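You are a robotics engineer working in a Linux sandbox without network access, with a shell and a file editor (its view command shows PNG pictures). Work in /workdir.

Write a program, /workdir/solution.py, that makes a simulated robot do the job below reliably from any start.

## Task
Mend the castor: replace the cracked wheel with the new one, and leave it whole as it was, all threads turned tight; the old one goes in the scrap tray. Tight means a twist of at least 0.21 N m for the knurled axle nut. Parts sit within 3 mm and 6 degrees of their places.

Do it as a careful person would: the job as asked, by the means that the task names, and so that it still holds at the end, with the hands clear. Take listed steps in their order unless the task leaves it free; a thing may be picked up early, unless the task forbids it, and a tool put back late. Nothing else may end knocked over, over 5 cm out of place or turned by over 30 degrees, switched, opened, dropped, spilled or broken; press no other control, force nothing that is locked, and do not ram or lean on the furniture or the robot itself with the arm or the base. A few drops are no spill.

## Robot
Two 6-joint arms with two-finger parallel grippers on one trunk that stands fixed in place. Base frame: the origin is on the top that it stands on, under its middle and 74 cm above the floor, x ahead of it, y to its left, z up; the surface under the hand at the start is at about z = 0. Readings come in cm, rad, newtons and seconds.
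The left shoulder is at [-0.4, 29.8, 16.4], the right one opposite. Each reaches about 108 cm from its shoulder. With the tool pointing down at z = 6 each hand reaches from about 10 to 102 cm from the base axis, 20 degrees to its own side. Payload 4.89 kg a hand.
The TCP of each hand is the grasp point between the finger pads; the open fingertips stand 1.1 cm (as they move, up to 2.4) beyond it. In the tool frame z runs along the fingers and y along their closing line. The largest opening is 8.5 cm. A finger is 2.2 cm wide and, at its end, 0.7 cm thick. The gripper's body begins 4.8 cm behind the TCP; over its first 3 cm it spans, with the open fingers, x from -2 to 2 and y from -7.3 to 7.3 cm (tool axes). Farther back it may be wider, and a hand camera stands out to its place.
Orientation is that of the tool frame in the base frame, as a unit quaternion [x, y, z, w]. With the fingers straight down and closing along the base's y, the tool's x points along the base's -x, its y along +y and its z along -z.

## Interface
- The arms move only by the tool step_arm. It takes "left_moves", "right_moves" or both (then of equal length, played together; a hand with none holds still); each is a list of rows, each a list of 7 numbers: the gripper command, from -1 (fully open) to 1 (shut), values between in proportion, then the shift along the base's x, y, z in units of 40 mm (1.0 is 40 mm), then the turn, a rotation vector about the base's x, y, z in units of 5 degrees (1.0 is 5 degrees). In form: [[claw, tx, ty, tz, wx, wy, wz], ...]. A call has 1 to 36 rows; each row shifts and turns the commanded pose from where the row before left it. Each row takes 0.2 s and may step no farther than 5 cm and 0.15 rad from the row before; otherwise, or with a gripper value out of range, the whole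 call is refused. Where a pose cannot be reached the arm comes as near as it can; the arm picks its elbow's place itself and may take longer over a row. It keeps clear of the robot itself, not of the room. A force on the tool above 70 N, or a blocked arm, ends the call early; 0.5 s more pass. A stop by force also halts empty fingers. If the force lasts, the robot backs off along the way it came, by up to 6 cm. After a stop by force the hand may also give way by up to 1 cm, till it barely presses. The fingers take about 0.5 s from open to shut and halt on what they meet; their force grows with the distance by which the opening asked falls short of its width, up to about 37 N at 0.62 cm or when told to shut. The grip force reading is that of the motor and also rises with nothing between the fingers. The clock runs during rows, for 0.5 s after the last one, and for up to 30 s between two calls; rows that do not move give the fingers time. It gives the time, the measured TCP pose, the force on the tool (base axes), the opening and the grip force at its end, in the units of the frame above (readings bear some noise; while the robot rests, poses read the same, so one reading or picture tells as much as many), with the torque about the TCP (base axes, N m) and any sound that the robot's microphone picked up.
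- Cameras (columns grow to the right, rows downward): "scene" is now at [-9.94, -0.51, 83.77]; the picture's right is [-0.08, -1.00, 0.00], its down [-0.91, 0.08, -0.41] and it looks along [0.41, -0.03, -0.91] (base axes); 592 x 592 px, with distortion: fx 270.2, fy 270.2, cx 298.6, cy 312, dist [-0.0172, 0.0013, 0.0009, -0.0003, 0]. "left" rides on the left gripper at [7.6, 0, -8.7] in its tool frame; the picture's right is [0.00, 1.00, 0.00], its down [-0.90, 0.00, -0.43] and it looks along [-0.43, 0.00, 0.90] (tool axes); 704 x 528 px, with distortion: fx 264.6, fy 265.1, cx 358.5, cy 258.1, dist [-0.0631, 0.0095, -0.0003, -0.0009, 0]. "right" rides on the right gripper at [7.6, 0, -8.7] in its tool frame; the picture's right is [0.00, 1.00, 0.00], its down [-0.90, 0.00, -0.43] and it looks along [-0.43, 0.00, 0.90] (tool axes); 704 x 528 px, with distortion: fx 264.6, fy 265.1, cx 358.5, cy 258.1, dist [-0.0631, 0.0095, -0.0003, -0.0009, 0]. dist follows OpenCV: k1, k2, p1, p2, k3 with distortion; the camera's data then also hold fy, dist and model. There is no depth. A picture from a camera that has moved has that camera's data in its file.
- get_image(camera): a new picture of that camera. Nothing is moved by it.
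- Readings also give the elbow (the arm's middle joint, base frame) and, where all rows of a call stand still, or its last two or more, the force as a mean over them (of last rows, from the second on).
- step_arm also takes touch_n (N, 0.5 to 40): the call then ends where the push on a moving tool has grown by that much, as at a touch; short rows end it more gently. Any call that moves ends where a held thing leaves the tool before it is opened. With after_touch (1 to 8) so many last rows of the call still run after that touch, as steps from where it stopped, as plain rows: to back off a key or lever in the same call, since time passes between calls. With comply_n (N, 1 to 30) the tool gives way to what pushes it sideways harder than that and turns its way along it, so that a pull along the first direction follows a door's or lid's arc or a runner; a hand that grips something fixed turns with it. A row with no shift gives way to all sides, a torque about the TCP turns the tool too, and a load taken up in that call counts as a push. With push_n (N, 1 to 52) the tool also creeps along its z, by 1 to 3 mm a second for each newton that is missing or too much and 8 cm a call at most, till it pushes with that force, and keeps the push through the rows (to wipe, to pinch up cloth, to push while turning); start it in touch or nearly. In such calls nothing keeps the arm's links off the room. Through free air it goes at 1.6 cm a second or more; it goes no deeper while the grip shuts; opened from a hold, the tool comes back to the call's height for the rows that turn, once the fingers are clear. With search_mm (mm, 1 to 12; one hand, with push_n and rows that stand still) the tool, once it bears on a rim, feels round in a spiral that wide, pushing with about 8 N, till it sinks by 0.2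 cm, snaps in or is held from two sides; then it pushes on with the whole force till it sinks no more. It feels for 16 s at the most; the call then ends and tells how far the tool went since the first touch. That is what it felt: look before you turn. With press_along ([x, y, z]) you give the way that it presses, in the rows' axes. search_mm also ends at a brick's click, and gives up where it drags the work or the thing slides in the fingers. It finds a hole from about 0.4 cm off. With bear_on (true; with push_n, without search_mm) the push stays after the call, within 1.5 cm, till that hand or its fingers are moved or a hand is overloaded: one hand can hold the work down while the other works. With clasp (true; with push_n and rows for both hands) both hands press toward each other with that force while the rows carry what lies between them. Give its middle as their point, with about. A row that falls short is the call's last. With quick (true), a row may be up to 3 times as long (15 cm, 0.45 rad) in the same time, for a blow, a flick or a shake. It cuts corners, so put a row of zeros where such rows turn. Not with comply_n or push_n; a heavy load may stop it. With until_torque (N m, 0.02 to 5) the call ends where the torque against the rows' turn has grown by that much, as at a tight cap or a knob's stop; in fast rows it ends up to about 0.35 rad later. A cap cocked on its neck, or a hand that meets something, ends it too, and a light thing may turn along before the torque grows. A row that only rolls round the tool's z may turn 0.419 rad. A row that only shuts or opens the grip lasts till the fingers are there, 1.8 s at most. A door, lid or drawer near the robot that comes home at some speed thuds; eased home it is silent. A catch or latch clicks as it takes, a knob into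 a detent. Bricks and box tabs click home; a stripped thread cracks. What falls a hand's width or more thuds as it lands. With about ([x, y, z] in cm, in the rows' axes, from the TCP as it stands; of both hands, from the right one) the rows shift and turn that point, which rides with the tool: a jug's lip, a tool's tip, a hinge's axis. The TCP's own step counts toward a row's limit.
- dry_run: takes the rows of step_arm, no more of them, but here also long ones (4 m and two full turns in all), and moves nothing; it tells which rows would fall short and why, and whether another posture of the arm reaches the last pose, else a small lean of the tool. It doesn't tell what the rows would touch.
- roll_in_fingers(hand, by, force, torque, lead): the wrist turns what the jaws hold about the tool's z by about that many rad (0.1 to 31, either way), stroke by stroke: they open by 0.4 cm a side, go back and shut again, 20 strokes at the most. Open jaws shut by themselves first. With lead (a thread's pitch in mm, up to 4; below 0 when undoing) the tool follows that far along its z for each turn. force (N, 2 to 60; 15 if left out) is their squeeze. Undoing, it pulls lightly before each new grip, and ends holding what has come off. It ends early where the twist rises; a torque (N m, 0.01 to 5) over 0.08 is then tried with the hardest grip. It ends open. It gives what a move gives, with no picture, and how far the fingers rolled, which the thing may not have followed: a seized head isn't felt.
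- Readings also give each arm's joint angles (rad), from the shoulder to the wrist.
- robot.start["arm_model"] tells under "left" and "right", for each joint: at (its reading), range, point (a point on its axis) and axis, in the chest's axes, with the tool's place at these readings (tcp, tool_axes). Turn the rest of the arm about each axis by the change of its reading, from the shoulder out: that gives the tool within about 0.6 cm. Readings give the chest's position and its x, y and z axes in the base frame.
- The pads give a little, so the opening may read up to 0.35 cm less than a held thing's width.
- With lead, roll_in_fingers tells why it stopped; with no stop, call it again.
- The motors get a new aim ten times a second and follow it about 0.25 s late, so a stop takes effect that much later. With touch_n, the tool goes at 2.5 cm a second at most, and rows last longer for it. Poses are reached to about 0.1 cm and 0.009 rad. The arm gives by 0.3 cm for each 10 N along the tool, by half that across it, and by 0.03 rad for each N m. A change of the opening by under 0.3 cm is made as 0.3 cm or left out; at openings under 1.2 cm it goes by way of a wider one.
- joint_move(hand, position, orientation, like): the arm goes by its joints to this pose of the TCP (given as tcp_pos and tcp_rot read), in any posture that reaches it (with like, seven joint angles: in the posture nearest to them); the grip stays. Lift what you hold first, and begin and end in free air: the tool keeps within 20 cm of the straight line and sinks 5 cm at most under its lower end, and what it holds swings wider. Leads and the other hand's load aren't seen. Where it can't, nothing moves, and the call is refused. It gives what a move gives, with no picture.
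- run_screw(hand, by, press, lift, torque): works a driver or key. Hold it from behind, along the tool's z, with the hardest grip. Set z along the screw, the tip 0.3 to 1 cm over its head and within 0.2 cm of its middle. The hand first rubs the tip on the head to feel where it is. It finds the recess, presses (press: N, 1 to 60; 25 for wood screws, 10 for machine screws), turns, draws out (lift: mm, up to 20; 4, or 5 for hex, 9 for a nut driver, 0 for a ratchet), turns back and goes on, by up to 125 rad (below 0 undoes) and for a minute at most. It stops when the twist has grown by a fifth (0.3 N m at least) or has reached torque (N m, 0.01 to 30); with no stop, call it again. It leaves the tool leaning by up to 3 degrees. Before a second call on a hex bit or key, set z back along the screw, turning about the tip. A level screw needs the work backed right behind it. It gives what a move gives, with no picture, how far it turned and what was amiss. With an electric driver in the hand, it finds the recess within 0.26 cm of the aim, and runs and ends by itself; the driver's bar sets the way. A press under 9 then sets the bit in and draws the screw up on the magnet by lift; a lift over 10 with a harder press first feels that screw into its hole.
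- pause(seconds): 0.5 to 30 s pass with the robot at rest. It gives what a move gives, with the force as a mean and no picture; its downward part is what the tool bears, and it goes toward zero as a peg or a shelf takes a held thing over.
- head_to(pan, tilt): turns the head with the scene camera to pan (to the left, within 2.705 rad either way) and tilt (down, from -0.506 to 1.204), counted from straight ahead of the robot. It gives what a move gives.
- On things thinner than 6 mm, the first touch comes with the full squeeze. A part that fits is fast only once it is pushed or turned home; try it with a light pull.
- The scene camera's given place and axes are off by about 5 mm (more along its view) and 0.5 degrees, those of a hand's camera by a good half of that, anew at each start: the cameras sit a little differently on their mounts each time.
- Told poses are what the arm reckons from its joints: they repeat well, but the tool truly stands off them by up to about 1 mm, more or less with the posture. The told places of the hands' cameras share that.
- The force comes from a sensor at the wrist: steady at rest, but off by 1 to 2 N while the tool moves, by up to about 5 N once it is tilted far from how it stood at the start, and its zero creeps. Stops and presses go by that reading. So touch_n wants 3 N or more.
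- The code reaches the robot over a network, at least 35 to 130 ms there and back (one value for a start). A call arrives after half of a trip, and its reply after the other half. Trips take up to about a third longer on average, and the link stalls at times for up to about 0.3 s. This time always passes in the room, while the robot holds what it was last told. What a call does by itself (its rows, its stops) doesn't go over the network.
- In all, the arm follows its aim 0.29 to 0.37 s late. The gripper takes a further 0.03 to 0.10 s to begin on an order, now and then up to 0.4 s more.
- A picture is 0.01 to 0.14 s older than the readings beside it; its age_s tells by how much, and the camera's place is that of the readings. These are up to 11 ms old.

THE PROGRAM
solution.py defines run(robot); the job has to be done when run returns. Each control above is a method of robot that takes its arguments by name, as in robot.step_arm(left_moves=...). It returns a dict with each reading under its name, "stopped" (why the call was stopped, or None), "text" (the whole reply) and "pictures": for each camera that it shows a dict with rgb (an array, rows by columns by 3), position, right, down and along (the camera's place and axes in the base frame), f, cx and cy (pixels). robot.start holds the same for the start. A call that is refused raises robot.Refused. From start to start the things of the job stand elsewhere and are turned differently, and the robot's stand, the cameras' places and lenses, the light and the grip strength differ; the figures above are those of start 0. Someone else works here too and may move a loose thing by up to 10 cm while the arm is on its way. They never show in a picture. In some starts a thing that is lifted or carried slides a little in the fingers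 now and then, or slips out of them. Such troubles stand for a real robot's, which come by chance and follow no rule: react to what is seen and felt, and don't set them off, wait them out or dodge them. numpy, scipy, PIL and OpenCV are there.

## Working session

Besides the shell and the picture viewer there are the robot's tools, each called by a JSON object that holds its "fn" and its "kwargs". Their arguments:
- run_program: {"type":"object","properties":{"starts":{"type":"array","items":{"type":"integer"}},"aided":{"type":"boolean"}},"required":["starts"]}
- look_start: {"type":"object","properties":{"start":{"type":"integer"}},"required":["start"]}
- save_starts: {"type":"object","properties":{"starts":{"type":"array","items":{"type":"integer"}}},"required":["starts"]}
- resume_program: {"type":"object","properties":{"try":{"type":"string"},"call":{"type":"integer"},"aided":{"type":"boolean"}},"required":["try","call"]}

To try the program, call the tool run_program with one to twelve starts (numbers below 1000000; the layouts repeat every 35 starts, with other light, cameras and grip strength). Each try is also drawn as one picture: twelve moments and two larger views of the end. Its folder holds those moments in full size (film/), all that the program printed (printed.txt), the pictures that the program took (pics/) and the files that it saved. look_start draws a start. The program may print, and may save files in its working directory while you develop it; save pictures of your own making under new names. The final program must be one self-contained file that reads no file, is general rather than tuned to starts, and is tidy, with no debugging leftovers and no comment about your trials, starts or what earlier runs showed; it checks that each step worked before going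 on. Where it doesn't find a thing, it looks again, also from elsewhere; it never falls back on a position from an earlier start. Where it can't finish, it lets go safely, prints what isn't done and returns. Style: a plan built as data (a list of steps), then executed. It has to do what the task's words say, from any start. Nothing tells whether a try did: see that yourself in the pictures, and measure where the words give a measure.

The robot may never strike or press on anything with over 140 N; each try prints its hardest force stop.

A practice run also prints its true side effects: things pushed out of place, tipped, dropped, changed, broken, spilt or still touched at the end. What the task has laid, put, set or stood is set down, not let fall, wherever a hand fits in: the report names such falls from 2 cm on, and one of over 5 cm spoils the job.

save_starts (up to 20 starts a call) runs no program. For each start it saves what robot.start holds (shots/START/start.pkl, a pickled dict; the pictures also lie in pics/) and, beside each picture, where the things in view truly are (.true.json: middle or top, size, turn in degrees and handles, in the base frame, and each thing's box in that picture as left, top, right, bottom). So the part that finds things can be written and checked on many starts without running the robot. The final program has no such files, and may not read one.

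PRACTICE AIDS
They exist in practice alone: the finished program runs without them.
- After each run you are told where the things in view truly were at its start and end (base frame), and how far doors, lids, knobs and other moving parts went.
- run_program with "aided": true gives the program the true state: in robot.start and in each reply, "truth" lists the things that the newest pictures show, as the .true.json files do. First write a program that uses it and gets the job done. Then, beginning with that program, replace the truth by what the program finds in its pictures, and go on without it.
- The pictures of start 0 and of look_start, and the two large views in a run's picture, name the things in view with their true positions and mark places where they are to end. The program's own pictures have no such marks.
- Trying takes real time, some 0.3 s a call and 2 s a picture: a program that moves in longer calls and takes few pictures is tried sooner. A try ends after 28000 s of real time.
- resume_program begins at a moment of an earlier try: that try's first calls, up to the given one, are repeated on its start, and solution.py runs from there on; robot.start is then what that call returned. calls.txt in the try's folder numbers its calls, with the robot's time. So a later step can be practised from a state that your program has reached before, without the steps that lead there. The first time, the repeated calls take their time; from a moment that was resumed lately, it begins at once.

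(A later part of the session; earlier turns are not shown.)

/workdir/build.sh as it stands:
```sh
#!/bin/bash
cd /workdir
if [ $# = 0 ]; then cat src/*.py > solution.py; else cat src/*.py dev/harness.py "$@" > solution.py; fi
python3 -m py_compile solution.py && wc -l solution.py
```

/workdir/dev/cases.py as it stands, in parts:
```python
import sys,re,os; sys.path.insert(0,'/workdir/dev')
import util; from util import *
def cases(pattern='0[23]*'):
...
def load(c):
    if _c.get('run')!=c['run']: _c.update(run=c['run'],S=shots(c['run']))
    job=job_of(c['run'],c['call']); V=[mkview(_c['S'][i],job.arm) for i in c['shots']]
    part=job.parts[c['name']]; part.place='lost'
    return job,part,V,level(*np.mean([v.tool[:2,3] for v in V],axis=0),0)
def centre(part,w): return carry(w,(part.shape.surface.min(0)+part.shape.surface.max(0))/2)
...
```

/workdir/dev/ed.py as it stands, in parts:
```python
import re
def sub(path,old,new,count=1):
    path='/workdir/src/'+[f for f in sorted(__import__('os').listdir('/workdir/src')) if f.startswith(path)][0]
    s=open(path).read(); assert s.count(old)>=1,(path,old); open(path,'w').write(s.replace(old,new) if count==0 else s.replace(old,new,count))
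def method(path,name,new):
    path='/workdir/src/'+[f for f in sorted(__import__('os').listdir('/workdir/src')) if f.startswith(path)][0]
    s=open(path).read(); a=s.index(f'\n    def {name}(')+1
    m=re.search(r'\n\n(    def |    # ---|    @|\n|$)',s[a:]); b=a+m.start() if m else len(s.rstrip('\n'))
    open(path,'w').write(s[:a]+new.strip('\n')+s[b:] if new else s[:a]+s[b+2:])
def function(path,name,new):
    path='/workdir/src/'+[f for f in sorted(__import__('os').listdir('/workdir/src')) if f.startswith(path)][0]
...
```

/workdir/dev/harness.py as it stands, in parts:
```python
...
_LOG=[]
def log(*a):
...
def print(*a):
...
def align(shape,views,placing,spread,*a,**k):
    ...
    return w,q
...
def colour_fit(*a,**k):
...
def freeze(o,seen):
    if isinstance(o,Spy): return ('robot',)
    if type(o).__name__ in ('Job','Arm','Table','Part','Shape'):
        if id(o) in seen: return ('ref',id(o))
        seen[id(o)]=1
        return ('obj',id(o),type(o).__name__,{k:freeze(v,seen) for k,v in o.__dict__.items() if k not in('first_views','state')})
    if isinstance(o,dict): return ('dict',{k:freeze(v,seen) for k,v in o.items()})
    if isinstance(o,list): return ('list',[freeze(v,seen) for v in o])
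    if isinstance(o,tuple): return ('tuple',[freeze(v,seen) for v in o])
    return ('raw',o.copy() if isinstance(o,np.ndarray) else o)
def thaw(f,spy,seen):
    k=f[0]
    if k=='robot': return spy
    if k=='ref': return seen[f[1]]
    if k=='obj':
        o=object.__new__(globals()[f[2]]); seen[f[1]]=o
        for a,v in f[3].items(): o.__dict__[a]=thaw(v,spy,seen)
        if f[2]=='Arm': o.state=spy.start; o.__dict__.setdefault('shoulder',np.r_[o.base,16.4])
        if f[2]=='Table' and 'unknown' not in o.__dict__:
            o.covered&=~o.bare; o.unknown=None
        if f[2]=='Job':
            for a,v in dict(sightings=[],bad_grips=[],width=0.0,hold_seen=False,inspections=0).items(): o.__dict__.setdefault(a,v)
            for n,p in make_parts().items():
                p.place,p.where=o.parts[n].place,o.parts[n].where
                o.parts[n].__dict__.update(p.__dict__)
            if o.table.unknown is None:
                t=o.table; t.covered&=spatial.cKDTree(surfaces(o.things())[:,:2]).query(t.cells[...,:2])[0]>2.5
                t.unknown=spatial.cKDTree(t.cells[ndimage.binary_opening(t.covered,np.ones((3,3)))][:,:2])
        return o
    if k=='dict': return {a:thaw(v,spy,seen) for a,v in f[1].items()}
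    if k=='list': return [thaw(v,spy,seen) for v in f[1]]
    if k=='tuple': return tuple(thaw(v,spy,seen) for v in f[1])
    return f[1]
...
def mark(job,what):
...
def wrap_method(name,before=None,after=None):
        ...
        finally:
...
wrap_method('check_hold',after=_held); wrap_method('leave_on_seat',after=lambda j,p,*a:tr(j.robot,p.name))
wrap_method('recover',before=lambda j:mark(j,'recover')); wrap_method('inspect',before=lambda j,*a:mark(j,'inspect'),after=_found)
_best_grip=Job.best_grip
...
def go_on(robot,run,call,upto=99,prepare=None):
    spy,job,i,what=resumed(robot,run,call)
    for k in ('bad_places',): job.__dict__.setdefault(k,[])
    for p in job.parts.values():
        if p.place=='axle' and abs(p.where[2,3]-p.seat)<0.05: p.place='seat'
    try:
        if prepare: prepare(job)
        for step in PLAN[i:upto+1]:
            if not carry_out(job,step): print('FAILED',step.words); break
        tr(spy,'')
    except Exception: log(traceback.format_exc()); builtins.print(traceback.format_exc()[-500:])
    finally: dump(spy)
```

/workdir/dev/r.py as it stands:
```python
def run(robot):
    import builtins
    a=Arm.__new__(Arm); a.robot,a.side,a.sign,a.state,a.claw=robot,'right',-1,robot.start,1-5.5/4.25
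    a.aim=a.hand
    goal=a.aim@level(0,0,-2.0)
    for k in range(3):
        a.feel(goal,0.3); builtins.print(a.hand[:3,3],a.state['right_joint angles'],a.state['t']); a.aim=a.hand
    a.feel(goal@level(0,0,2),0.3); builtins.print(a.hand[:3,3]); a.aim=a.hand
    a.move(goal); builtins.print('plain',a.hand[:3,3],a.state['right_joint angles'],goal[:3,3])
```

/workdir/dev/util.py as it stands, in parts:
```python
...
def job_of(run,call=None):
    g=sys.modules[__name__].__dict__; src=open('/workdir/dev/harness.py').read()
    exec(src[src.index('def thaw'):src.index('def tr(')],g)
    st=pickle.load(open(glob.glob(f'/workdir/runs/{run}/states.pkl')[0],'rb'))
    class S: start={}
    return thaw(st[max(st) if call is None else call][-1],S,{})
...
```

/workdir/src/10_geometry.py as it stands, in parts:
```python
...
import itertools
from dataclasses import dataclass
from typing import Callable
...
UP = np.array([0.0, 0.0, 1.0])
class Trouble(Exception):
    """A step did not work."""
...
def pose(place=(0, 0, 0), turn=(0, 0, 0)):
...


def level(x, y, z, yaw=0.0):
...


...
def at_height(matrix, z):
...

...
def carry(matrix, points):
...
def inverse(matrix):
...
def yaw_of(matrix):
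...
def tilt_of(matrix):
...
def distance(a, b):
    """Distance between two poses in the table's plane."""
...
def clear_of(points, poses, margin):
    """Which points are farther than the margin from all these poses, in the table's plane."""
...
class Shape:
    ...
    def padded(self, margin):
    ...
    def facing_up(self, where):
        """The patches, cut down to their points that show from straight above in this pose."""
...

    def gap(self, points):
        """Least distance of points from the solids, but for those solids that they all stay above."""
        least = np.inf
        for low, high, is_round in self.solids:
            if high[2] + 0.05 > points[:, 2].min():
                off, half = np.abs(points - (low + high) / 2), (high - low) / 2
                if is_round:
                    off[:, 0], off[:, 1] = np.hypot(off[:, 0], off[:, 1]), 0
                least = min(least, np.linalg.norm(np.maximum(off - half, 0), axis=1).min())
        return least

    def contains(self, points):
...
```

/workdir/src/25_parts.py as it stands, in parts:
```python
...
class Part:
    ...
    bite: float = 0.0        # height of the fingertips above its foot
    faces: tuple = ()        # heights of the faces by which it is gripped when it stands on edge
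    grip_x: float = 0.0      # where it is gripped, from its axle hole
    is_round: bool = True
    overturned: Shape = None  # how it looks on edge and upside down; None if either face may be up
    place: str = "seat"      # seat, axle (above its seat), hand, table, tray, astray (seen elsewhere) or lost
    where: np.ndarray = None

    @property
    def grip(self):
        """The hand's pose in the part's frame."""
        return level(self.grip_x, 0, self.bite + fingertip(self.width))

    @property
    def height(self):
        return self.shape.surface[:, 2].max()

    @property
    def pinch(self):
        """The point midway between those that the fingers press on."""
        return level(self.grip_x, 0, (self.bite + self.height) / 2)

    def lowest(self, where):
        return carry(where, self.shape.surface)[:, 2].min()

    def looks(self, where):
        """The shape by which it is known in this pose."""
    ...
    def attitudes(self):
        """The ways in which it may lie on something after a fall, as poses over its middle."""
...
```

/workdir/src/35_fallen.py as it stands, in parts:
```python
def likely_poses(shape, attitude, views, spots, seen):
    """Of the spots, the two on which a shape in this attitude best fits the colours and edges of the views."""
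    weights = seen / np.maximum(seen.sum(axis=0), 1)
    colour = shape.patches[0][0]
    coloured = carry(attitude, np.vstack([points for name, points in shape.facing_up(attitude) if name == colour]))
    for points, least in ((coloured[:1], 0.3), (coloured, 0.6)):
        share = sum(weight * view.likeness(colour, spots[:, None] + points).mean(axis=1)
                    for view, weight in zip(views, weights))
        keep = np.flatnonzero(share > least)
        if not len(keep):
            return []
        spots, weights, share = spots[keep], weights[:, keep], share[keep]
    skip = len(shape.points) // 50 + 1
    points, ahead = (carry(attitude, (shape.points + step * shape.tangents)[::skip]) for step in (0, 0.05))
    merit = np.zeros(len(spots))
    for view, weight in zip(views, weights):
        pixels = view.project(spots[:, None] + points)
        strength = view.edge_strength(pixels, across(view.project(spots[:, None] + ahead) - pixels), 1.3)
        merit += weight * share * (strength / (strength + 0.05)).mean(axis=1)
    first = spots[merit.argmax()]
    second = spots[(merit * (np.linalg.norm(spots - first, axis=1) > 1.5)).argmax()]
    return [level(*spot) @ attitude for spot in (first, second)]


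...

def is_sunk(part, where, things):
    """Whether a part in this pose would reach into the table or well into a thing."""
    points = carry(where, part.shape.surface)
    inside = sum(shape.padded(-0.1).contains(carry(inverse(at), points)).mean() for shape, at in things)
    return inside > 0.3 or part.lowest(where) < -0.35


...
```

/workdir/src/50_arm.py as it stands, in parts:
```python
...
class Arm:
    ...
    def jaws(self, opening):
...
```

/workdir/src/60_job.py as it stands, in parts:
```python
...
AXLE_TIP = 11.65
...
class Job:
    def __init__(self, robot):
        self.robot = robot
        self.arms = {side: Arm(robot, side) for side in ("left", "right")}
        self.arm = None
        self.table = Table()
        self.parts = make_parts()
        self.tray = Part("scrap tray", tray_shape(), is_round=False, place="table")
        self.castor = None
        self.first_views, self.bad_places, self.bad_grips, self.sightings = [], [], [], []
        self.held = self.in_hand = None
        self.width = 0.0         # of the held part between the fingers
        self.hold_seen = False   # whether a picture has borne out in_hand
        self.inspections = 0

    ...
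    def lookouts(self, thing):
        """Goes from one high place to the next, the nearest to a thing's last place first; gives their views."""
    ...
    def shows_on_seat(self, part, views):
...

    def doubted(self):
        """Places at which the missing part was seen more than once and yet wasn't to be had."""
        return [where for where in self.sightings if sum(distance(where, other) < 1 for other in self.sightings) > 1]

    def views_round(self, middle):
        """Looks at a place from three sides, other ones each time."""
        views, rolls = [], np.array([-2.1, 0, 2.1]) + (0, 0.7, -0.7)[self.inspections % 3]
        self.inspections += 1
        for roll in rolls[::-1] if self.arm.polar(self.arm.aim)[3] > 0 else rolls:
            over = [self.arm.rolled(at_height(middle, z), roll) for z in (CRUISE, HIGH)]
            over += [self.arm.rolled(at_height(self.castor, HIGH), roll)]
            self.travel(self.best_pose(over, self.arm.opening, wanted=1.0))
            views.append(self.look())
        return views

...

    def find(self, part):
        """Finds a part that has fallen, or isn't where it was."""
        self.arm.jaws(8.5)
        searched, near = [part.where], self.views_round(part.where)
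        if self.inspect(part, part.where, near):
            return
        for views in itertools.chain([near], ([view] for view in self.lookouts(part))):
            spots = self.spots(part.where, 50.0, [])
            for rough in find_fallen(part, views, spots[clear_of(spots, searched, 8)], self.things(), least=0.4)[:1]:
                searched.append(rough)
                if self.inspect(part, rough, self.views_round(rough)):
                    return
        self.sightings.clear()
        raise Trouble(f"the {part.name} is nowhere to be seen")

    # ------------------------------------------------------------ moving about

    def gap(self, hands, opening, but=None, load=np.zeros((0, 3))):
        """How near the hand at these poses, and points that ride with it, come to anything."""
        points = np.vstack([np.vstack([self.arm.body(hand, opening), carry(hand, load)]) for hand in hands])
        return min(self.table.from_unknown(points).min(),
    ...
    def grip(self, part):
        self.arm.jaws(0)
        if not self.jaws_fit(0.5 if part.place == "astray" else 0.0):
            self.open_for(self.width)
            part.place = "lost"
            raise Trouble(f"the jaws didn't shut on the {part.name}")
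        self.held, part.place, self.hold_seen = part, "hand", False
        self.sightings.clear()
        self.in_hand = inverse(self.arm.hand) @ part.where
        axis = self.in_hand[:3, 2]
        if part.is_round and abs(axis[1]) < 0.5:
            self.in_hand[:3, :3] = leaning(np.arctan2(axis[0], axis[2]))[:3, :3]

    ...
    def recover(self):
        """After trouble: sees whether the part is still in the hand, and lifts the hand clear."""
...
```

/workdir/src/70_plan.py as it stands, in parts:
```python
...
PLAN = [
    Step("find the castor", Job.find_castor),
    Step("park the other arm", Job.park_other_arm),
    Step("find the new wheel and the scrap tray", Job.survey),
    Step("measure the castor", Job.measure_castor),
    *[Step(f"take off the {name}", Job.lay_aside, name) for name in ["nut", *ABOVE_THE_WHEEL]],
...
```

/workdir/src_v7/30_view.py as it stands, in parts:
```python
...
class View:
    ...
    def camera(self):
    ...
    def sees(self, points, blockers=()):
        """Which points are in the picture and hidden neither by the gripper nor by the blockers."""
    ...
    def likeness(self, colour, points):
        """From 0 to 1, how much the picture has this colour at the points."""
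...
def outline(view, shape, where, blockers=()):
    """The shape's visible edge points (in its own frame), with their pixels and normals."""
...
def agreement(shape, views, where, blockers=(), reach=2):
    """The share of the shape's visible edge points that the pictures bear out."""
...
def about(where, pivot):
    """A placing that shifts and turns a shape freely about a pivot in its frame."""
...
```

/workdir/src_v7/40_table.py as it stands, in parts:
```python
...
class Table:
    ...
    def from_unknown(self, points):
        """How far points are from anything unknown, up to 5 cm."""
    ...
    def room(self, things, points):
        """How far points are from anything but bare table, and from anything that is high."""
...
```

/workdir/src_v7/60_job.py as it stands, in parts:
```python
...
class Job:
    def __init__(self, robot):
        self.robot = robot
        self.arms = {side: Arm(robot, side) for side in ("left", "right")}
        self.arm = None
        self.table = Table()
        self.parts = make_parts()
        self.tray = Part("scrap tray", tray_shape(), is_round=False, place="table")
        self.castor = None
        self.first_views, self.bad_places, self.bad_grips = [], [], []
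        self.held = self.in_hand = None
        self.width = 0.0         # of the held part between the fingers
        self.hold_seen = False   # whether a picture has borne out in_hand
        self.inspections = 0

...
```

```bash
cd /workdir && cat /tmp/f0.txt /tmp/f1.txt | tail -5; cat > dev/an.py <<'EOF'
import pickle,numpy as np
np.set_printoptions(precision=2,suppress=True,linewidth=220)
R={**pickle.load(open('/tmp/feat0.pkl','rb')),**pickle.load(open('/tmp/feat1.pkl','rb'))}
def merit(c): return c['trust']*np.mean(sorted(c['ag'])[-2:])*c['col']
def sup(c): return merit(c)**2*sum(c['n'])
def novel(c): return np.sum(np.array(c['colv'])*c['op'])
def show(c): return f"m{merit(c):.2f} s{sup(c):4.0f} nov{novel(c):.1f} oe{np.mean(c['ope']):.2f}"
if __name__=='__main__':
  for i,r in R.items():
    al=r['open']+r['rest']; T=[c for c in al if np.linalg.norm(c['c']-r['true'])<0.8]; F=[c for c in al if np.linalg.norm(c['c']-r['true'])>2.0]
    near=np.hypot(*(r['mid']-r['true'][:2]))
    t=max(T,key=sup) if T else None; f=max(F,key=sup) if F else None; fo=max(F,key=lambda c:merit(c)*min(novel(c),1.5)) if F else None
    if r['run'] in('033_start103',) and i%4: continue
    if near>14 and i%3: continue
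    print(f"{r['run'][1:3]}_{r['run'][9:]:3} {r['name'][:6]:6} t{r['tilt']:3} d{near:3.0f} T {show(t) if t else '-':26} F {show(f) if f and merit(f)>0.3 else '-':26} FO {show(fo) if fo and merit(fo)*novel(fo)>0.15 else '-'}")
EOF
python3 dev/an.py
```

```text
26_1   cracke t  0 d  0 T m0.55 s 281 nov0.6 oe0.30  F -                          FO -
26_1   new wh t  0 d  6 T m0.75 s 556 nov3.0 oe1.00  F -                          FO m0.18 s  32 nov2.5 oe1.00
26_1   thread t180 d  9 T m0.65 s 244 nov2.8 oe0.91  F m0.42 s  19 nov0.0 oe0.00  FO m0.12 s   5 nov1.4 oe0.58
26_2   outer  t  0 d  4 T m0.78 s 592 nov3.0 oe1.00  F -                          FO m0.18 s  30 nov2.3 oe1.00
26_2   fork p t 90 d  4 T m0.75 s 540 nov3.0 oe1.00  F m0.30 s  92 nov2.0 oe1.00  FO m0.30 s  92 nov2.0 oe1.00
26_2   fork p t 90 d 37 T -                          F -                          FO m0.26 s  79 nov0.9 oe0.17
26_24  outer  t  0 d  0 T m0.72 s 477 nov0.5 oe0.29  F -                          FO -
26_24  brake  t  0 d  1 T m0.66 s 283 nov0.0 oe0.05  F -                          FO -
26_24  fork p t  0 d  3 T m0.91 s 749 nov3.0 oe1.00  F -                          FO -
26_3   washer t  0 d 12 T m0.83 s 176 nov3.0 oe1.00  F -                          FO -
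26_3   outer  t  0 d  6 T m0.71 s 486 nov3.0 oe0.98  F -                          FO m0.20 s  40 nov2.3 oe0.88
26_30  brake  t  0 d  4 T m0.81 s 521 nov3.0 oe1.00  F -                          FO -
26_30  fork p t  0 d  3 T m0.88 s 700 nov3.0 oe1.00  F -                          FO -
26_30  fork p t  0 d  4 T m0.87 s 698 nov3.0 oe1.00  F -                          FO -
26_30  nut    t 90 d  3 T m0.67 s 128 nov2.4 oe1.00  F -                          FO -
26_34  outer  t  0 d  0 T m0.77 s 590 nov3.0 oe1.00  F -                          FO -
26_34  outer  t  0 d  0 T m0.78 s 603 nov3.0 oe1.00  F -                          FO m0.18 s  31 nov2.4 oe1.00
28_1   thread t180 d  9 T m0.66 s 253 nov2.8 oe0.91  F -                          FO -
28_1   thread t  0 d  1 T m0.72 s 203 nov3.0 oe1.00  F -                          FO -
29_2   fork p t 90 d  4 T m0.74 s 525 nov3.0 oe1.00  F -                          FO m0.30 s  92 nov2.0 oe1.00
29_2   fork p t  0 d  4 T m0.87 s 645 nov3.0 oe1.00  F -                          FO -
30_3   washer t  0 d  0 T m0.95 s 224 nov3.0 oe1.00  F m0.46 s  55 nov0.0 oe0.00  FO -
31_100 fork p t  0 d  4 T m0.85 s 653 nov3.0 oe1.00  F -                          FO -
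31_100 fork p t  0 d 13 T m0.89 s 718 nov3.0 oe1.00  F -                          FO -
31_103 nut    t 90 d  9 T m0.70 s 117 nov2.9 oe1.00  F -                          FO -
31_103 nut    t176 d  0 T m0.88 s 212 nov3.0 oe1.00  F -                          FO -
31_106 washer t180 d  4 T m0.92 s 211 nov3.0 oe1.00  F m0.31 s  24 nov0.0 oe0.00  FO -
31_110 fork p t  0 d  4 T m0.70 s 401 nov0.1 oe0.09  F m0.47 s 146 nov0.0 oe0.04  FO -
33_103 brake  t  0 d  1 T m0.78 s 478 nov3.0 oe1.00  F -                          FO -
33_103 brake  t  0 d  1 T m0.80 s 511 nov3.0 oe1.00  F -                          FO -
33_104 washer t  0 d  8 T m0.91 s 206 nov3.0 oe1.00  F m0.61 s  80 nov0.0 oe0.10  FO -
33_106 washer t154 d  3 T m0.59 s  89 nov3.0 oe1.00  F -                          FO -
33_110 new wh t  0 d  6 T m0.78 s 602 nov3.0 oe0.99  F -                          FO m0.20 s  38 nov2.1 oe0.94
33_112 washer t  0 d 19 T -                          F m0.50 s  53 nov0.0 oe0.00  FO m0.46 s  53 nov2.3 oe0.78
33_112 washer t  0 d 20 T -                          F m0.50 s  56 nov0.0 oe0.00  FO m0.43 s  47 nov2.6 oe0.98
33_112 washer t  0 d 21 T -                          F m0.52 s  61 nov0.0 oe0.00  FO m0.43 s  46 nov3.0 oe0.94
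36_103 brake  t  0 d  1 T m0.82 s 510 nov3.0 oe1.00  F -                          FO -
36_103 thread t  0 d  1 T m0.79 s 246 nov3.0 oe1.00  F -                          FO -
36_112 outer  t  0 d  6 T m0.82 s 666 nov3.0 oe1.00  F -                          FO m0.15 s  23 nov2.2 oe0.97
36_113 outer  t  0 d  0 T m0.68 s 425 nov0.5 oe0.29  F -                          FO -
36_113 brake  t  0 d  1 T m0.79 s 490 nov3.0 oe1.00  F -                          FO -
36_113 new wh t  0 d  8 T m0.70 s 477 nov3.0 oe1.00  F -                          FO m0.22 s  45 nov2.6 oe1.00
36_114 washer t 90 d 18 T -                          F m0.43 s  48 nov0.0 oe0.00  FO -
36_114 washer t 90 d 12 T m0.61 s  96 nov2.0 oe0.81  F m0.48 s  54 nov0.0 oe0.00  FO -
36_114 washer t 90 d 17 T -                          F m0.73 s  91 nov0.0 oe0.00  FO m0.36 s  30 nov0.7 oe0.44
36_114 washer t 90 d  7 T m0.58 s  66 nov2.0 oe0.66  F m0.63 s  47 nov0.0 oe0.00  FO -
36_114 washer t 90 d 12 T m0.66 s 112 nov2.0 oe0.79  F m0.40 s  41 nov0.0 oe0.00  FO -
36_114 washer t 90 d 10 T m0.67 s 115 nov2.7 oe0.89  F m0.53 s  71 nov2.5 oe0.58  FO m0.53 s  71 nov2.5 oe0.58
36_114 washer t 90 d 17 T -                          F m0.72 s 102 nov0.0 oe0.00  FO -
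36_114 washer t 90 d  8 T m0.69 s 104 nov2.3 oe0.74  F m0.38 s  34 nov0.0 oe0.00  FO -
36_114 washer t 90 d 19 T -                          F m0.80 s 124 nov0.0 oe0.00  FO -
36_114 washer t 90 d  8 T m0.53 s  49 nov2.0 oe0.67  F m0.67 s  50 nov0.0 oe0.00  FO -
36_114 washer t 90 d  5 T m0.60 s  79 nov2.7 oe0.75  F m0.64 s  38 nov0.0 oe0.00  FO -
36_114 washer t 90 d 18 T -                          F m0.60 s  92 nov0.0 oe0.00  FO -
36_114 washer t 90 d  8 T m0.55 s  67 nov2.7 oe0.76  F m0.41 s  38 nov0.0 oe0.00  FO -
36_114 washer t 90 d 19 T -                          F m0.52 s  64 nov0.0 oe0.00  FO -
36_117 nut    t  0 d  2 T m0.95 s 249 nov3.0 oe1.00  F -                          FO -
36_119 brake  t  0 d  3 T m0.80 s 507 nov3.0 oe1.00  F -                          FO -
36_119 fork p t  0 d  4 T m0.87 s 637 nov3.0 oe1.00  F -                          FO -
36_120 thread t  0 d  0 T m0.84 s 277 nov3.0 oe1.00  F -                          FO -
36_120 fork p t  0 d  4 T m0.87 s 695 nov3.0 oe1.00  F -                          FO -
36_122 brake  t  0 d  1 T m0.75 s 452 nov3.0 oe1.00  F -                          FO -
36_122 washer t 90 d  8 T m0.71 s 128 nov3.0 oe1.00  F m0.33 s  28 nov0.0 oe0.00  FO -
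36_122 washer t 90 d 13 T m0.71 s 130 nov2.3 oe0.98  F m0.35 s  16 nov0.0 oe0.00  FO -
36_122 washer t 90 d 25 T -                          F m0.68 s 120 nov0.0 oe0.00  FO -
36_122 washer t 90 d 22 T -                          F m0.39 s  38 nov0.0 oe0.00  FO m0.28 s  20 nov1.0 oe0.28
36_122 washer t 90 d 26 T -                          F m0.39 s  40 nov0.0 oe0.00  FO -
36_122 washer t 90 d 22 T -                          F m0.38 s  30 nov0.0 oe0.10  FO -
36_122 washer t 90 d 26 T -                          F -                          FO -
36_122 washer t 90 d 23 T -                          F m0.32 s  26 nov0.0 oe0.00  FO -
36_123 fork p t  0 d  4 T m0.87 s 692 nov3.0 oe1.00  F -                          FO -
```

```bash
cd /workdir && python3 - <<'EOF'
s=open('src/35_fallen.py').read()
a=s.index('def is_sunk(')
s=s[:a]+'''def can_rest(part, where, things):
    """Whether a part in this pose stays out of the table and the things, and doesn't balance high up on one."""
    points, lowest = carry(where, part.shape.surface), part.lowest(where)
    inside = sum(shape.padded(-0.1).contains(carry(inverse(at), points)).mean() for shape, at in things)
    return inside < 0.3 and lowest > -0.35 and (lowest < 1.0 or abs(where[2, 2]) > 0.7)


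def in_the_open(view, points, things, table):
    """Which points show against the table or something flat on it."""
    eye = view.camera[:3, 3]
    behind = eye + (points - eye) * (eye[2] - 0.85) / (eye[2] - points[:, 2:])
    return view.sees(behind, [(shape.padded(0.3), at) for shape, at in things]) & (table.from_unknown(behind) > 2)


@dataclass(order=True)
class Sighting:
    sure: bool               # whether it is more than a chance likeness of what was there before
    support: float
    where: np.ndarray = field(compare=False)


def find_fallen(part, views, spots, things, table, guesses=()):
    """Sightings of a part that lies anyhow, on one of the spots or near a guess; the best first."""
    enough = min(len(views), 2)

    def support(share, where):
        """Weighs the share of edges that are borne out by how many are in view."""
        return share ** 2 * sum(len(outline(view, part.looks(where), where, things)[0]) for view in views)

    def shortlist(spots, guesses=()):
        seen = np.array([view.sees(spots + min(part.height, 1.0) * UP, things) for view in views])
        guesses = [*guesses, *(guess for attitude in part.attitudes()
                               for guess in likely_poses(part.looks(attitude), attitude, views, spots, seen))]
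        guesses.sort(key=lambda guess: -support(agreement(part.looks(guess), views, guess, things, reach=3), guess))
        return guesses[:7]

    def stands_out(shape, where):
        points = carry(where, shape.coloured(where))
        return sum(np.sum(view.likeness(shape.colour, points) * in_the_open(view, points, things, table))
                   for view in views) > 0.7 * enough * len(points)

    clear = sum(in_the_open(view, spots + UP, things, table) for view in views) >= enough
    guesses, found = shortlist(spots[clear]) + shortlist(spots[~clear], guesses), []
    for guess, (sink, tilt, trust) in itertools.product(guesses, ((0.03, 1e-6, 1.0), (0.4, 0.2, 0.88))):
        shape, pivot = part.looks(guess), inverse(guess) @ level(*(guess @ part.pinch)[:3, 3])
        where, _ = align(shape, views, about(guess, pivot), (0.5, 0.5, sink, tilt, tilt, 0.1), 4, things)
        share = np.mean(sorted(agreement(shape, [view], where, things) for view in views)[-enough:])
        merit = trust * share * colour_fit(shape, views, where, things, surroundings=False)
        if merit > 0.35 + 0.05 * enough and can_rest(part, where, things):
            weight = support(merit, where)
            found.append(Sighting(bool(weight > 100 * enough or stands_out(shape, where)), weight, where))
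    return sorted(found, reverse=True)
'''
s=s.replace('''    colour = shape.patches[0][0]
    coloured = carry(attitude, np.vstack([points for name, points in shape.facing_up(attitude) if name == colour]))
''','''    coloured = carry(attitude, shape.coloured(attitude))
''').replace("weight * view.likeness(colour, spots","weight * view.likeness(shape.colour, spots")
open('src/35_fallen.py','w').write(s)
EOF
cat > dev/x1.py <<'EOF'
import sys; sys.path.insert(0,'/workdir/dev')
from ed import *
sub('10','from dataclasses import dataclass','from dataclasses import dataclass, field')
sub('10','''    def gap(self, points):''','''    @property
    def colour(self):
        return self.patches[0][0]

    def coloured(self, where):
        """Its points of its main colour that show from above in this pose."""
        return np.vstack([points for colour, points in self.facing_up(where) if colour == self.colour])

    def gap(self, points):''')
method('60','inspect','''
    def inspections(self, part):
        """Looks closely at a part's last place, then wherever a wider view hints at it; gives each place and its views."""
        searched, near = [part.where], self.views_round(part.where)
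        yield part.where, near
        for views in itertools.chain([near], ([view] for view in self.lookouts(part))):
            spots = self.spots(part.where, 50.0, [])
            for hint in find_fallen(part, views, spots[clear_of(spots, searched, 8)], self.things(), self.table)[:1]:
                searched.append(hint.where)
                yield hint.where, self.views_round(hint.where)

    def believe(self, part, where):
        """Takes a part to lie in this pose."""
        self.beliefs.append(where)
        upright, flat = tilt_of(where) < 0.15, level(*where[:3, 3], yaw_of(where))
        if upright and distance(where, self.castor) < 0.4:
            part.place, part.where = "axle", level(*self.castor[:2, 3], max(where[2, 3], part.seat), yaw_of(where))
        elif upright and where[2, 3] < 0.2:
            clear = self.table.room(self.things(), carry(flat, part.shape.points))[0].min() > 1.5
            part.place, part.where = "table" if clear else "astray", at_height(flat, 0)
        else:
            part.place, part.where = "astray", flat if tilt_of(where) < 0.08 else where

    def best_sighting(self):
        return max((sighting for sighting in self.sightings
                    if all(distance(sighting.where, where) > 1 for where in self.doubted())), default=None)
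''')
method('60','find','''
    def find(self, part):
        """Finds a part that has fallen, or isn't where it was; a doubtful sighting counts once all else is searched."""
        self.arm.jaws(8.5)
        self.sightings = [sighting for sighting in self.sightings if not sighting.sure]
        on_axle = [at_height(self.castor, z) for z in np.arange(part.seat, AXLE_TIP, 0.3)]
        for middle, views in self.inspections(part):
            if self.shows_on_seat(part, views):
                part.place, part.where = "seat", self.seat(part)
                return
            things = self.things()
            self.sightings += find_fallen(part, views, self.spots(middle, 14.0, things), things, self.table, on_axle)
            best = self.best_sighting()
            if best and (best.sure or distance(best.where, self.castor) < 0.4):
                break
        if not best:
            self.beliefs.clear()
            raise Trouble(f"the {part.name} is nowhere to be seen")
        self.believe(part, best.where)
''')
method('60','doubted','''
    def doubted(self):
        """Places at which the missing part was more than once believed to be, and yet wasn't to be had."""
        return [where for where in self.beliefs if sum(distance(where, other) < 1 for other in self.beliefs) > 1]
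''')
sub('60',"self.first_views, self.bad_places, self.bad_grips, self.sightings = [], [], [], []","self.first_views, self.bad_places, self.bad_grips = [], [], []\n        self.sightings, self.beliefs = [], []    # of the part that is missing")
sub('60','''        self.sightings.clear()

''' if False else '''        self.held, part.place, self.hold_seen = part, "hand", False
        self.sightings.clear()
''','''        self.held, part.place, self.hold_seen = part, "hand", False
        self.sightings, self.beliefs = [], []
''')
sub('60','self.inspections = 0','self.rounds = 0          # of views round a place')
sub('60','[self.inspections % 3]','[self.rounds % 3]')
sub('60','self.inspections += 1','self.rounds += 1')
EOF
python3 dev/x1.py
python3 - <<'EOF'
s=open('/workdir/dev/harness.py').read()
s=s.replace("dict(sightings=[],bad_grips=[],width=0.0,hold_seen=False,inspections=0).items(): o.__dict__.setdefault(a,v)","dict(sightings=[],bad_grips=[],width=0.0,hold_seen=False,rounds=0).items(): o.__dict__.setdefault(a,v)\n            o.__dict__.pop('inspections',None)\n            if 'beliefs' not in o.__dict__: o.beliefs,o.sightings=[],[]")
s=s.replace("('Job','Arm','Table','Part','Shape')","('Job','Arm','Table','Part','Shape','Sighting')")
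s=s.replace("wrap_method('inspect',before=lambda j,*a:mark(j,'inspect'),after=_found)","wrap_method('views_round',before=lambda j,*a:mark(j,'inspect')); wrap_method('find',after=_found)\n_find_fallen=find_fallen\ndef find_fallen(part,views,*a,**k):\n    n=_LOG[0].tell() if _LOG else 0; r=_find_fallen(part,views,*a,**k); log('     FALLEN',len(views),[(s.sure,int(s.support),np.round(s.where[:3,3],1).tolist(),int(np.degrees(tilt_of(s.where)))) for s in r[:4]]); return r")
open('/workdir/dev/harness.py','w').write(s)
EOF
./build.sh dev/none.py; cat > dev/ev.py <<'EOF'
import sys; sys.path.insert(0,'/workdir/dev')
from cases import *
k=int(sys.argv[1]); C=cases('0[23][0-689]*'); C=[c for i,c in enumerate(C) if not (c['run']=='033_start103' and i%4)]
for i,c in enumerate(C):
    if (i*2>=len(C))!=k: continue
    job,part,V,mid=load(c); things=job.things(); d=np.hypot(*(mid[:2,3]-c['true'][:2])); t=time.process_time()
    if d>14 and i%2: continue
    on_axle = [at_height(job.castor, z) for z in np.arange(part.seat, AXLE_TIP, 0.3)]
    seat=job.shows_on_seat(part,V); r=find_fallen(part,V,job.spots(mid,14.0,things),things,job.table,on_axle)
    err=np.linalg.norm(centre(part,r[0].where)-c['true']) if r else -1
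    good=r and r[0].sure and 0<=err<0.35 and (not seat or c['said']=='seat')
    if not good and (r or d<14): print(c['run'],c['name'],c['tilt'],f'd{d:.0f} seat {seat}',r and (r[0].sure,int(r[0].support),np.round(r[0].where[:3,3],1).tolist(),int(np.degrees(tilt_of(r[0].where)))),f'err {err:.2f} {time.process_time()-t:.0f}s',flush=True)
print('done')
EOF
export OMP_NUM_THREADS=1 OPENBLAS_NUM_THREADS=1; (python3 dev/ev.py 0 > /tmp/f0.txt 2>&1 &  python3 dev/ev.py 1 > /tmp/f1.txt 2>&1; wait); cat /tmp/f0.txt /tmp/f1.txt
```

```text
1873 solution.py
033_start106 washer 154 d3 seat False (True, 217, [34.3, -32.1, -0.0], 0) err 1.16 6s
033_start112 washer 0 d19 seat False (True, 46, [22.8, 3.4, 1.3], 89) err 24.27 10s
033_start112 washer 0 d20 seat False (False, 51, [18.0, 4.0, 2.7], 0) err 20.24 9s
033_start112 washer 0 d21 seat False (False, 60, [18.6, 3.3, 2.3], 2) err 21.06 10s
033_start112 washer 0 d21 seat False (True, 57, [20.0, -0.9, 1.1], 82) err 24.96 9s
done
036_start114 washer 90 d14 seat False (False, 113, [48.0, -19.1, 2.7], 0) err 11.93 9s
036_start114 washer 90 d15 seat False (False, 45, [48.4, -20.2, 2.5], 11) err 12.63 9s
036_start114 washer 90 d17 seat False (False, 45, [52.6, -17.7, 1.3], 89) err 15.85 8s
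036_start122 washer 90 d25 seat False (False, 120, [42.5, -0.7, 1.3], 89) err 29.81 4s
036_start122 washer 90 d27 seat False (False, 65, [56.8, 13.1, 1.3], 101) err 26.43 4s
done
```

```bash
cd /workdir && python3 - <<'EOF'
import sys; sys.path.insert(0,'/workdir/dev')
from ed import *
sub('60','if best and (best.sure or distance(best.where, self.castor) < 0.4):','if best and best.sure:')
s=open('/workdir/dev/harness.py').read()
s=s.replace("        for step in PLAN[i:upto+1]:","        if what=='recover': job.recover()\n        for step in PLAN[i:upto+1]:")
open('/workdir/dev/harness.py','w').write(s)
EOF
echo "def run(robot): go_on(robot,'036_start114',122,5)" > dev/r.py; ./build.sh dev/r.py
```

```text
1874 solution.py
```

{"fn": "resume_program", "kwargs": {"try": "036_start114", "call": 122, "aided": true}}

```text
start 114: the program ran to its end; ended at 2556 s after 1030 calls; force stops 1, the hardest at 82 N; side effects: none; picture: runs/037_start114/film.png
truly, at the start (base frame, cm): new wheel middle [48.1, -19.2, 1.4], turned -50.0 degrees; brake block middle [29.1, -14.7, 6.0], turned -45.0 degrees; outer wheel middle [28.3, -15.6, 7.7], turned -45.0 degrees; thread guard middle [28.3, -15.6, 8.8], turned -45.0 degrees; fork plate middle [31.0, -12.8, 10.2], turned -45.0 degrees; thick washer middle [28.3, -15.6, 10.4], turned -45.0 degrees; knurled axle nut middle [28.3, -15.6, 11.4], turned -45.0 degrees; cracked wheel middle [28.3, -15.6, 4.3], turned -45.0 degrees; scrap tray top [8.1, 13.1, 0.4], turned -45.0 degrees; leaflet middle [50.7, 7.7, 13.3], turned -44.0 degrees
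truly, at the end (base frame, cm): new wheel middle [48.2, -19.5, 1.4], turned -50.0 degrees; outer wheel middle [28.3, -15.6, 7.7], turned -45.0 degrees; thread guard middle [28.3, -15.6, 8.8], turned -45.0 degrees; fork plate middle [31.0, -12.8, 10.2], turned -45.0 degrees; thick washer middle [35.3, -13.1, 1.1], turned 97.0 degrees; knurled axle nut middle [37.0, -34.1, 0.8], turned 43.0 degrees; cracked wheel middle [28.3, -15.6, 4.3], turned -45.0 degrees; scrap tray top [8.1, 13.1, 0.4], turned -45.0 degrees; leaflet middle [50.0, 5.1, 13.3], turned -37.0 degrees; scrap tray middle [8.1, 13.1, 2.0], turned -45.0 degrees
inspect washer astray [ 36.7 -15.8   1.3] 90 true ([36.7, -15.8, 1.3], 90)
Trouble in the step 'take off the washer': stopped in row 1 (right hand): the held thing left the tool; the commanded pose is now 
inspect washer astray [ 35.3 -13.1   1.1] 7 true ([35.3, -13.1, 1.1], 0)
Trouble in the step 'take off the washer': the hand can't get at the washer
inspect washer astray [ 35.4 -13.1   0.8] 0 true ([35.3, -13.1, 1.1], 0)
Trouble in the step 'take off the washer': the hand can't get at the washer
inspect washer astray [47.9 -2.5  1.3] 90 true ([35.3, -13.1, 1.1], 0)
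Trouble in the step 'take off the washer': the fingers didn't get down round the washer
inspect washer astray [48.3 -2.7  1.3] 90 true ([35.3, -13.1, 1.1], 0)
Trouble in the step 'take off the washer': the fingers didn't get down round the washer
inspect washer astray [ 48.2 -19.2   3. ] 0 true ([35.3, -13.1, 1.1], 0)
Trouble in the step 'take off the washer': the jaws didn't shut on the washer
inspect washer lost [ 48.2 -19.2   3. ] 0 true ([35.3, -13.1, 1.1], 0)
Trouble in the step 'take off the washer': stopped in row 15 (right hand): the force on the tool passed its limit at 82 N (the rea
inspect washer astray [ 11.6 -39.    1.2] 54 true ([35.3, -13.1, 1.1], 0)
Trouble in the step 'take off the washer': the hand can't get at the washer
inspect washer astray [ 10.9 -38.1   1.2] 54 true ([35.3, -13.1, 1.1], 0)
Trouble in the step 'take off the washer': the hand can't get at the washer
inspect washer astray [ 36.4 -13.8   1.8] 90 true ([35.3, -13.1, 1.1], 0)
Trouble in the step 'take off the washer': the jaws didn't shut on the washer
inspect washer astray [ 11.6 -39.    1.2] 54 true ([35.3, -13.1, 1.1], 0)
Trouble in the step 'take off the washer': the hand can't get at the washer
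inspect washer astray [ 48.4 -19.3   3. ] 0 true ([35.3, -13.1, 1.1], 0)
Trouble in the step 'take off the washer': the jaws didn't shut on the washer
inspect washer astray [39.2 25.8  1.3] 90 true ([35.3, -13.1, 1.1], 0)
Trouble in the step 'take off the washer': the jaws didn't shut on the washer
inspect washer astray [33.7  4.8  1.3] 90 true ([35.3, -13.1, 1.1], 0)
Trouble in the step 'take off the washer': the fingers didn't get down round the washer
FAILED take off the washer
```

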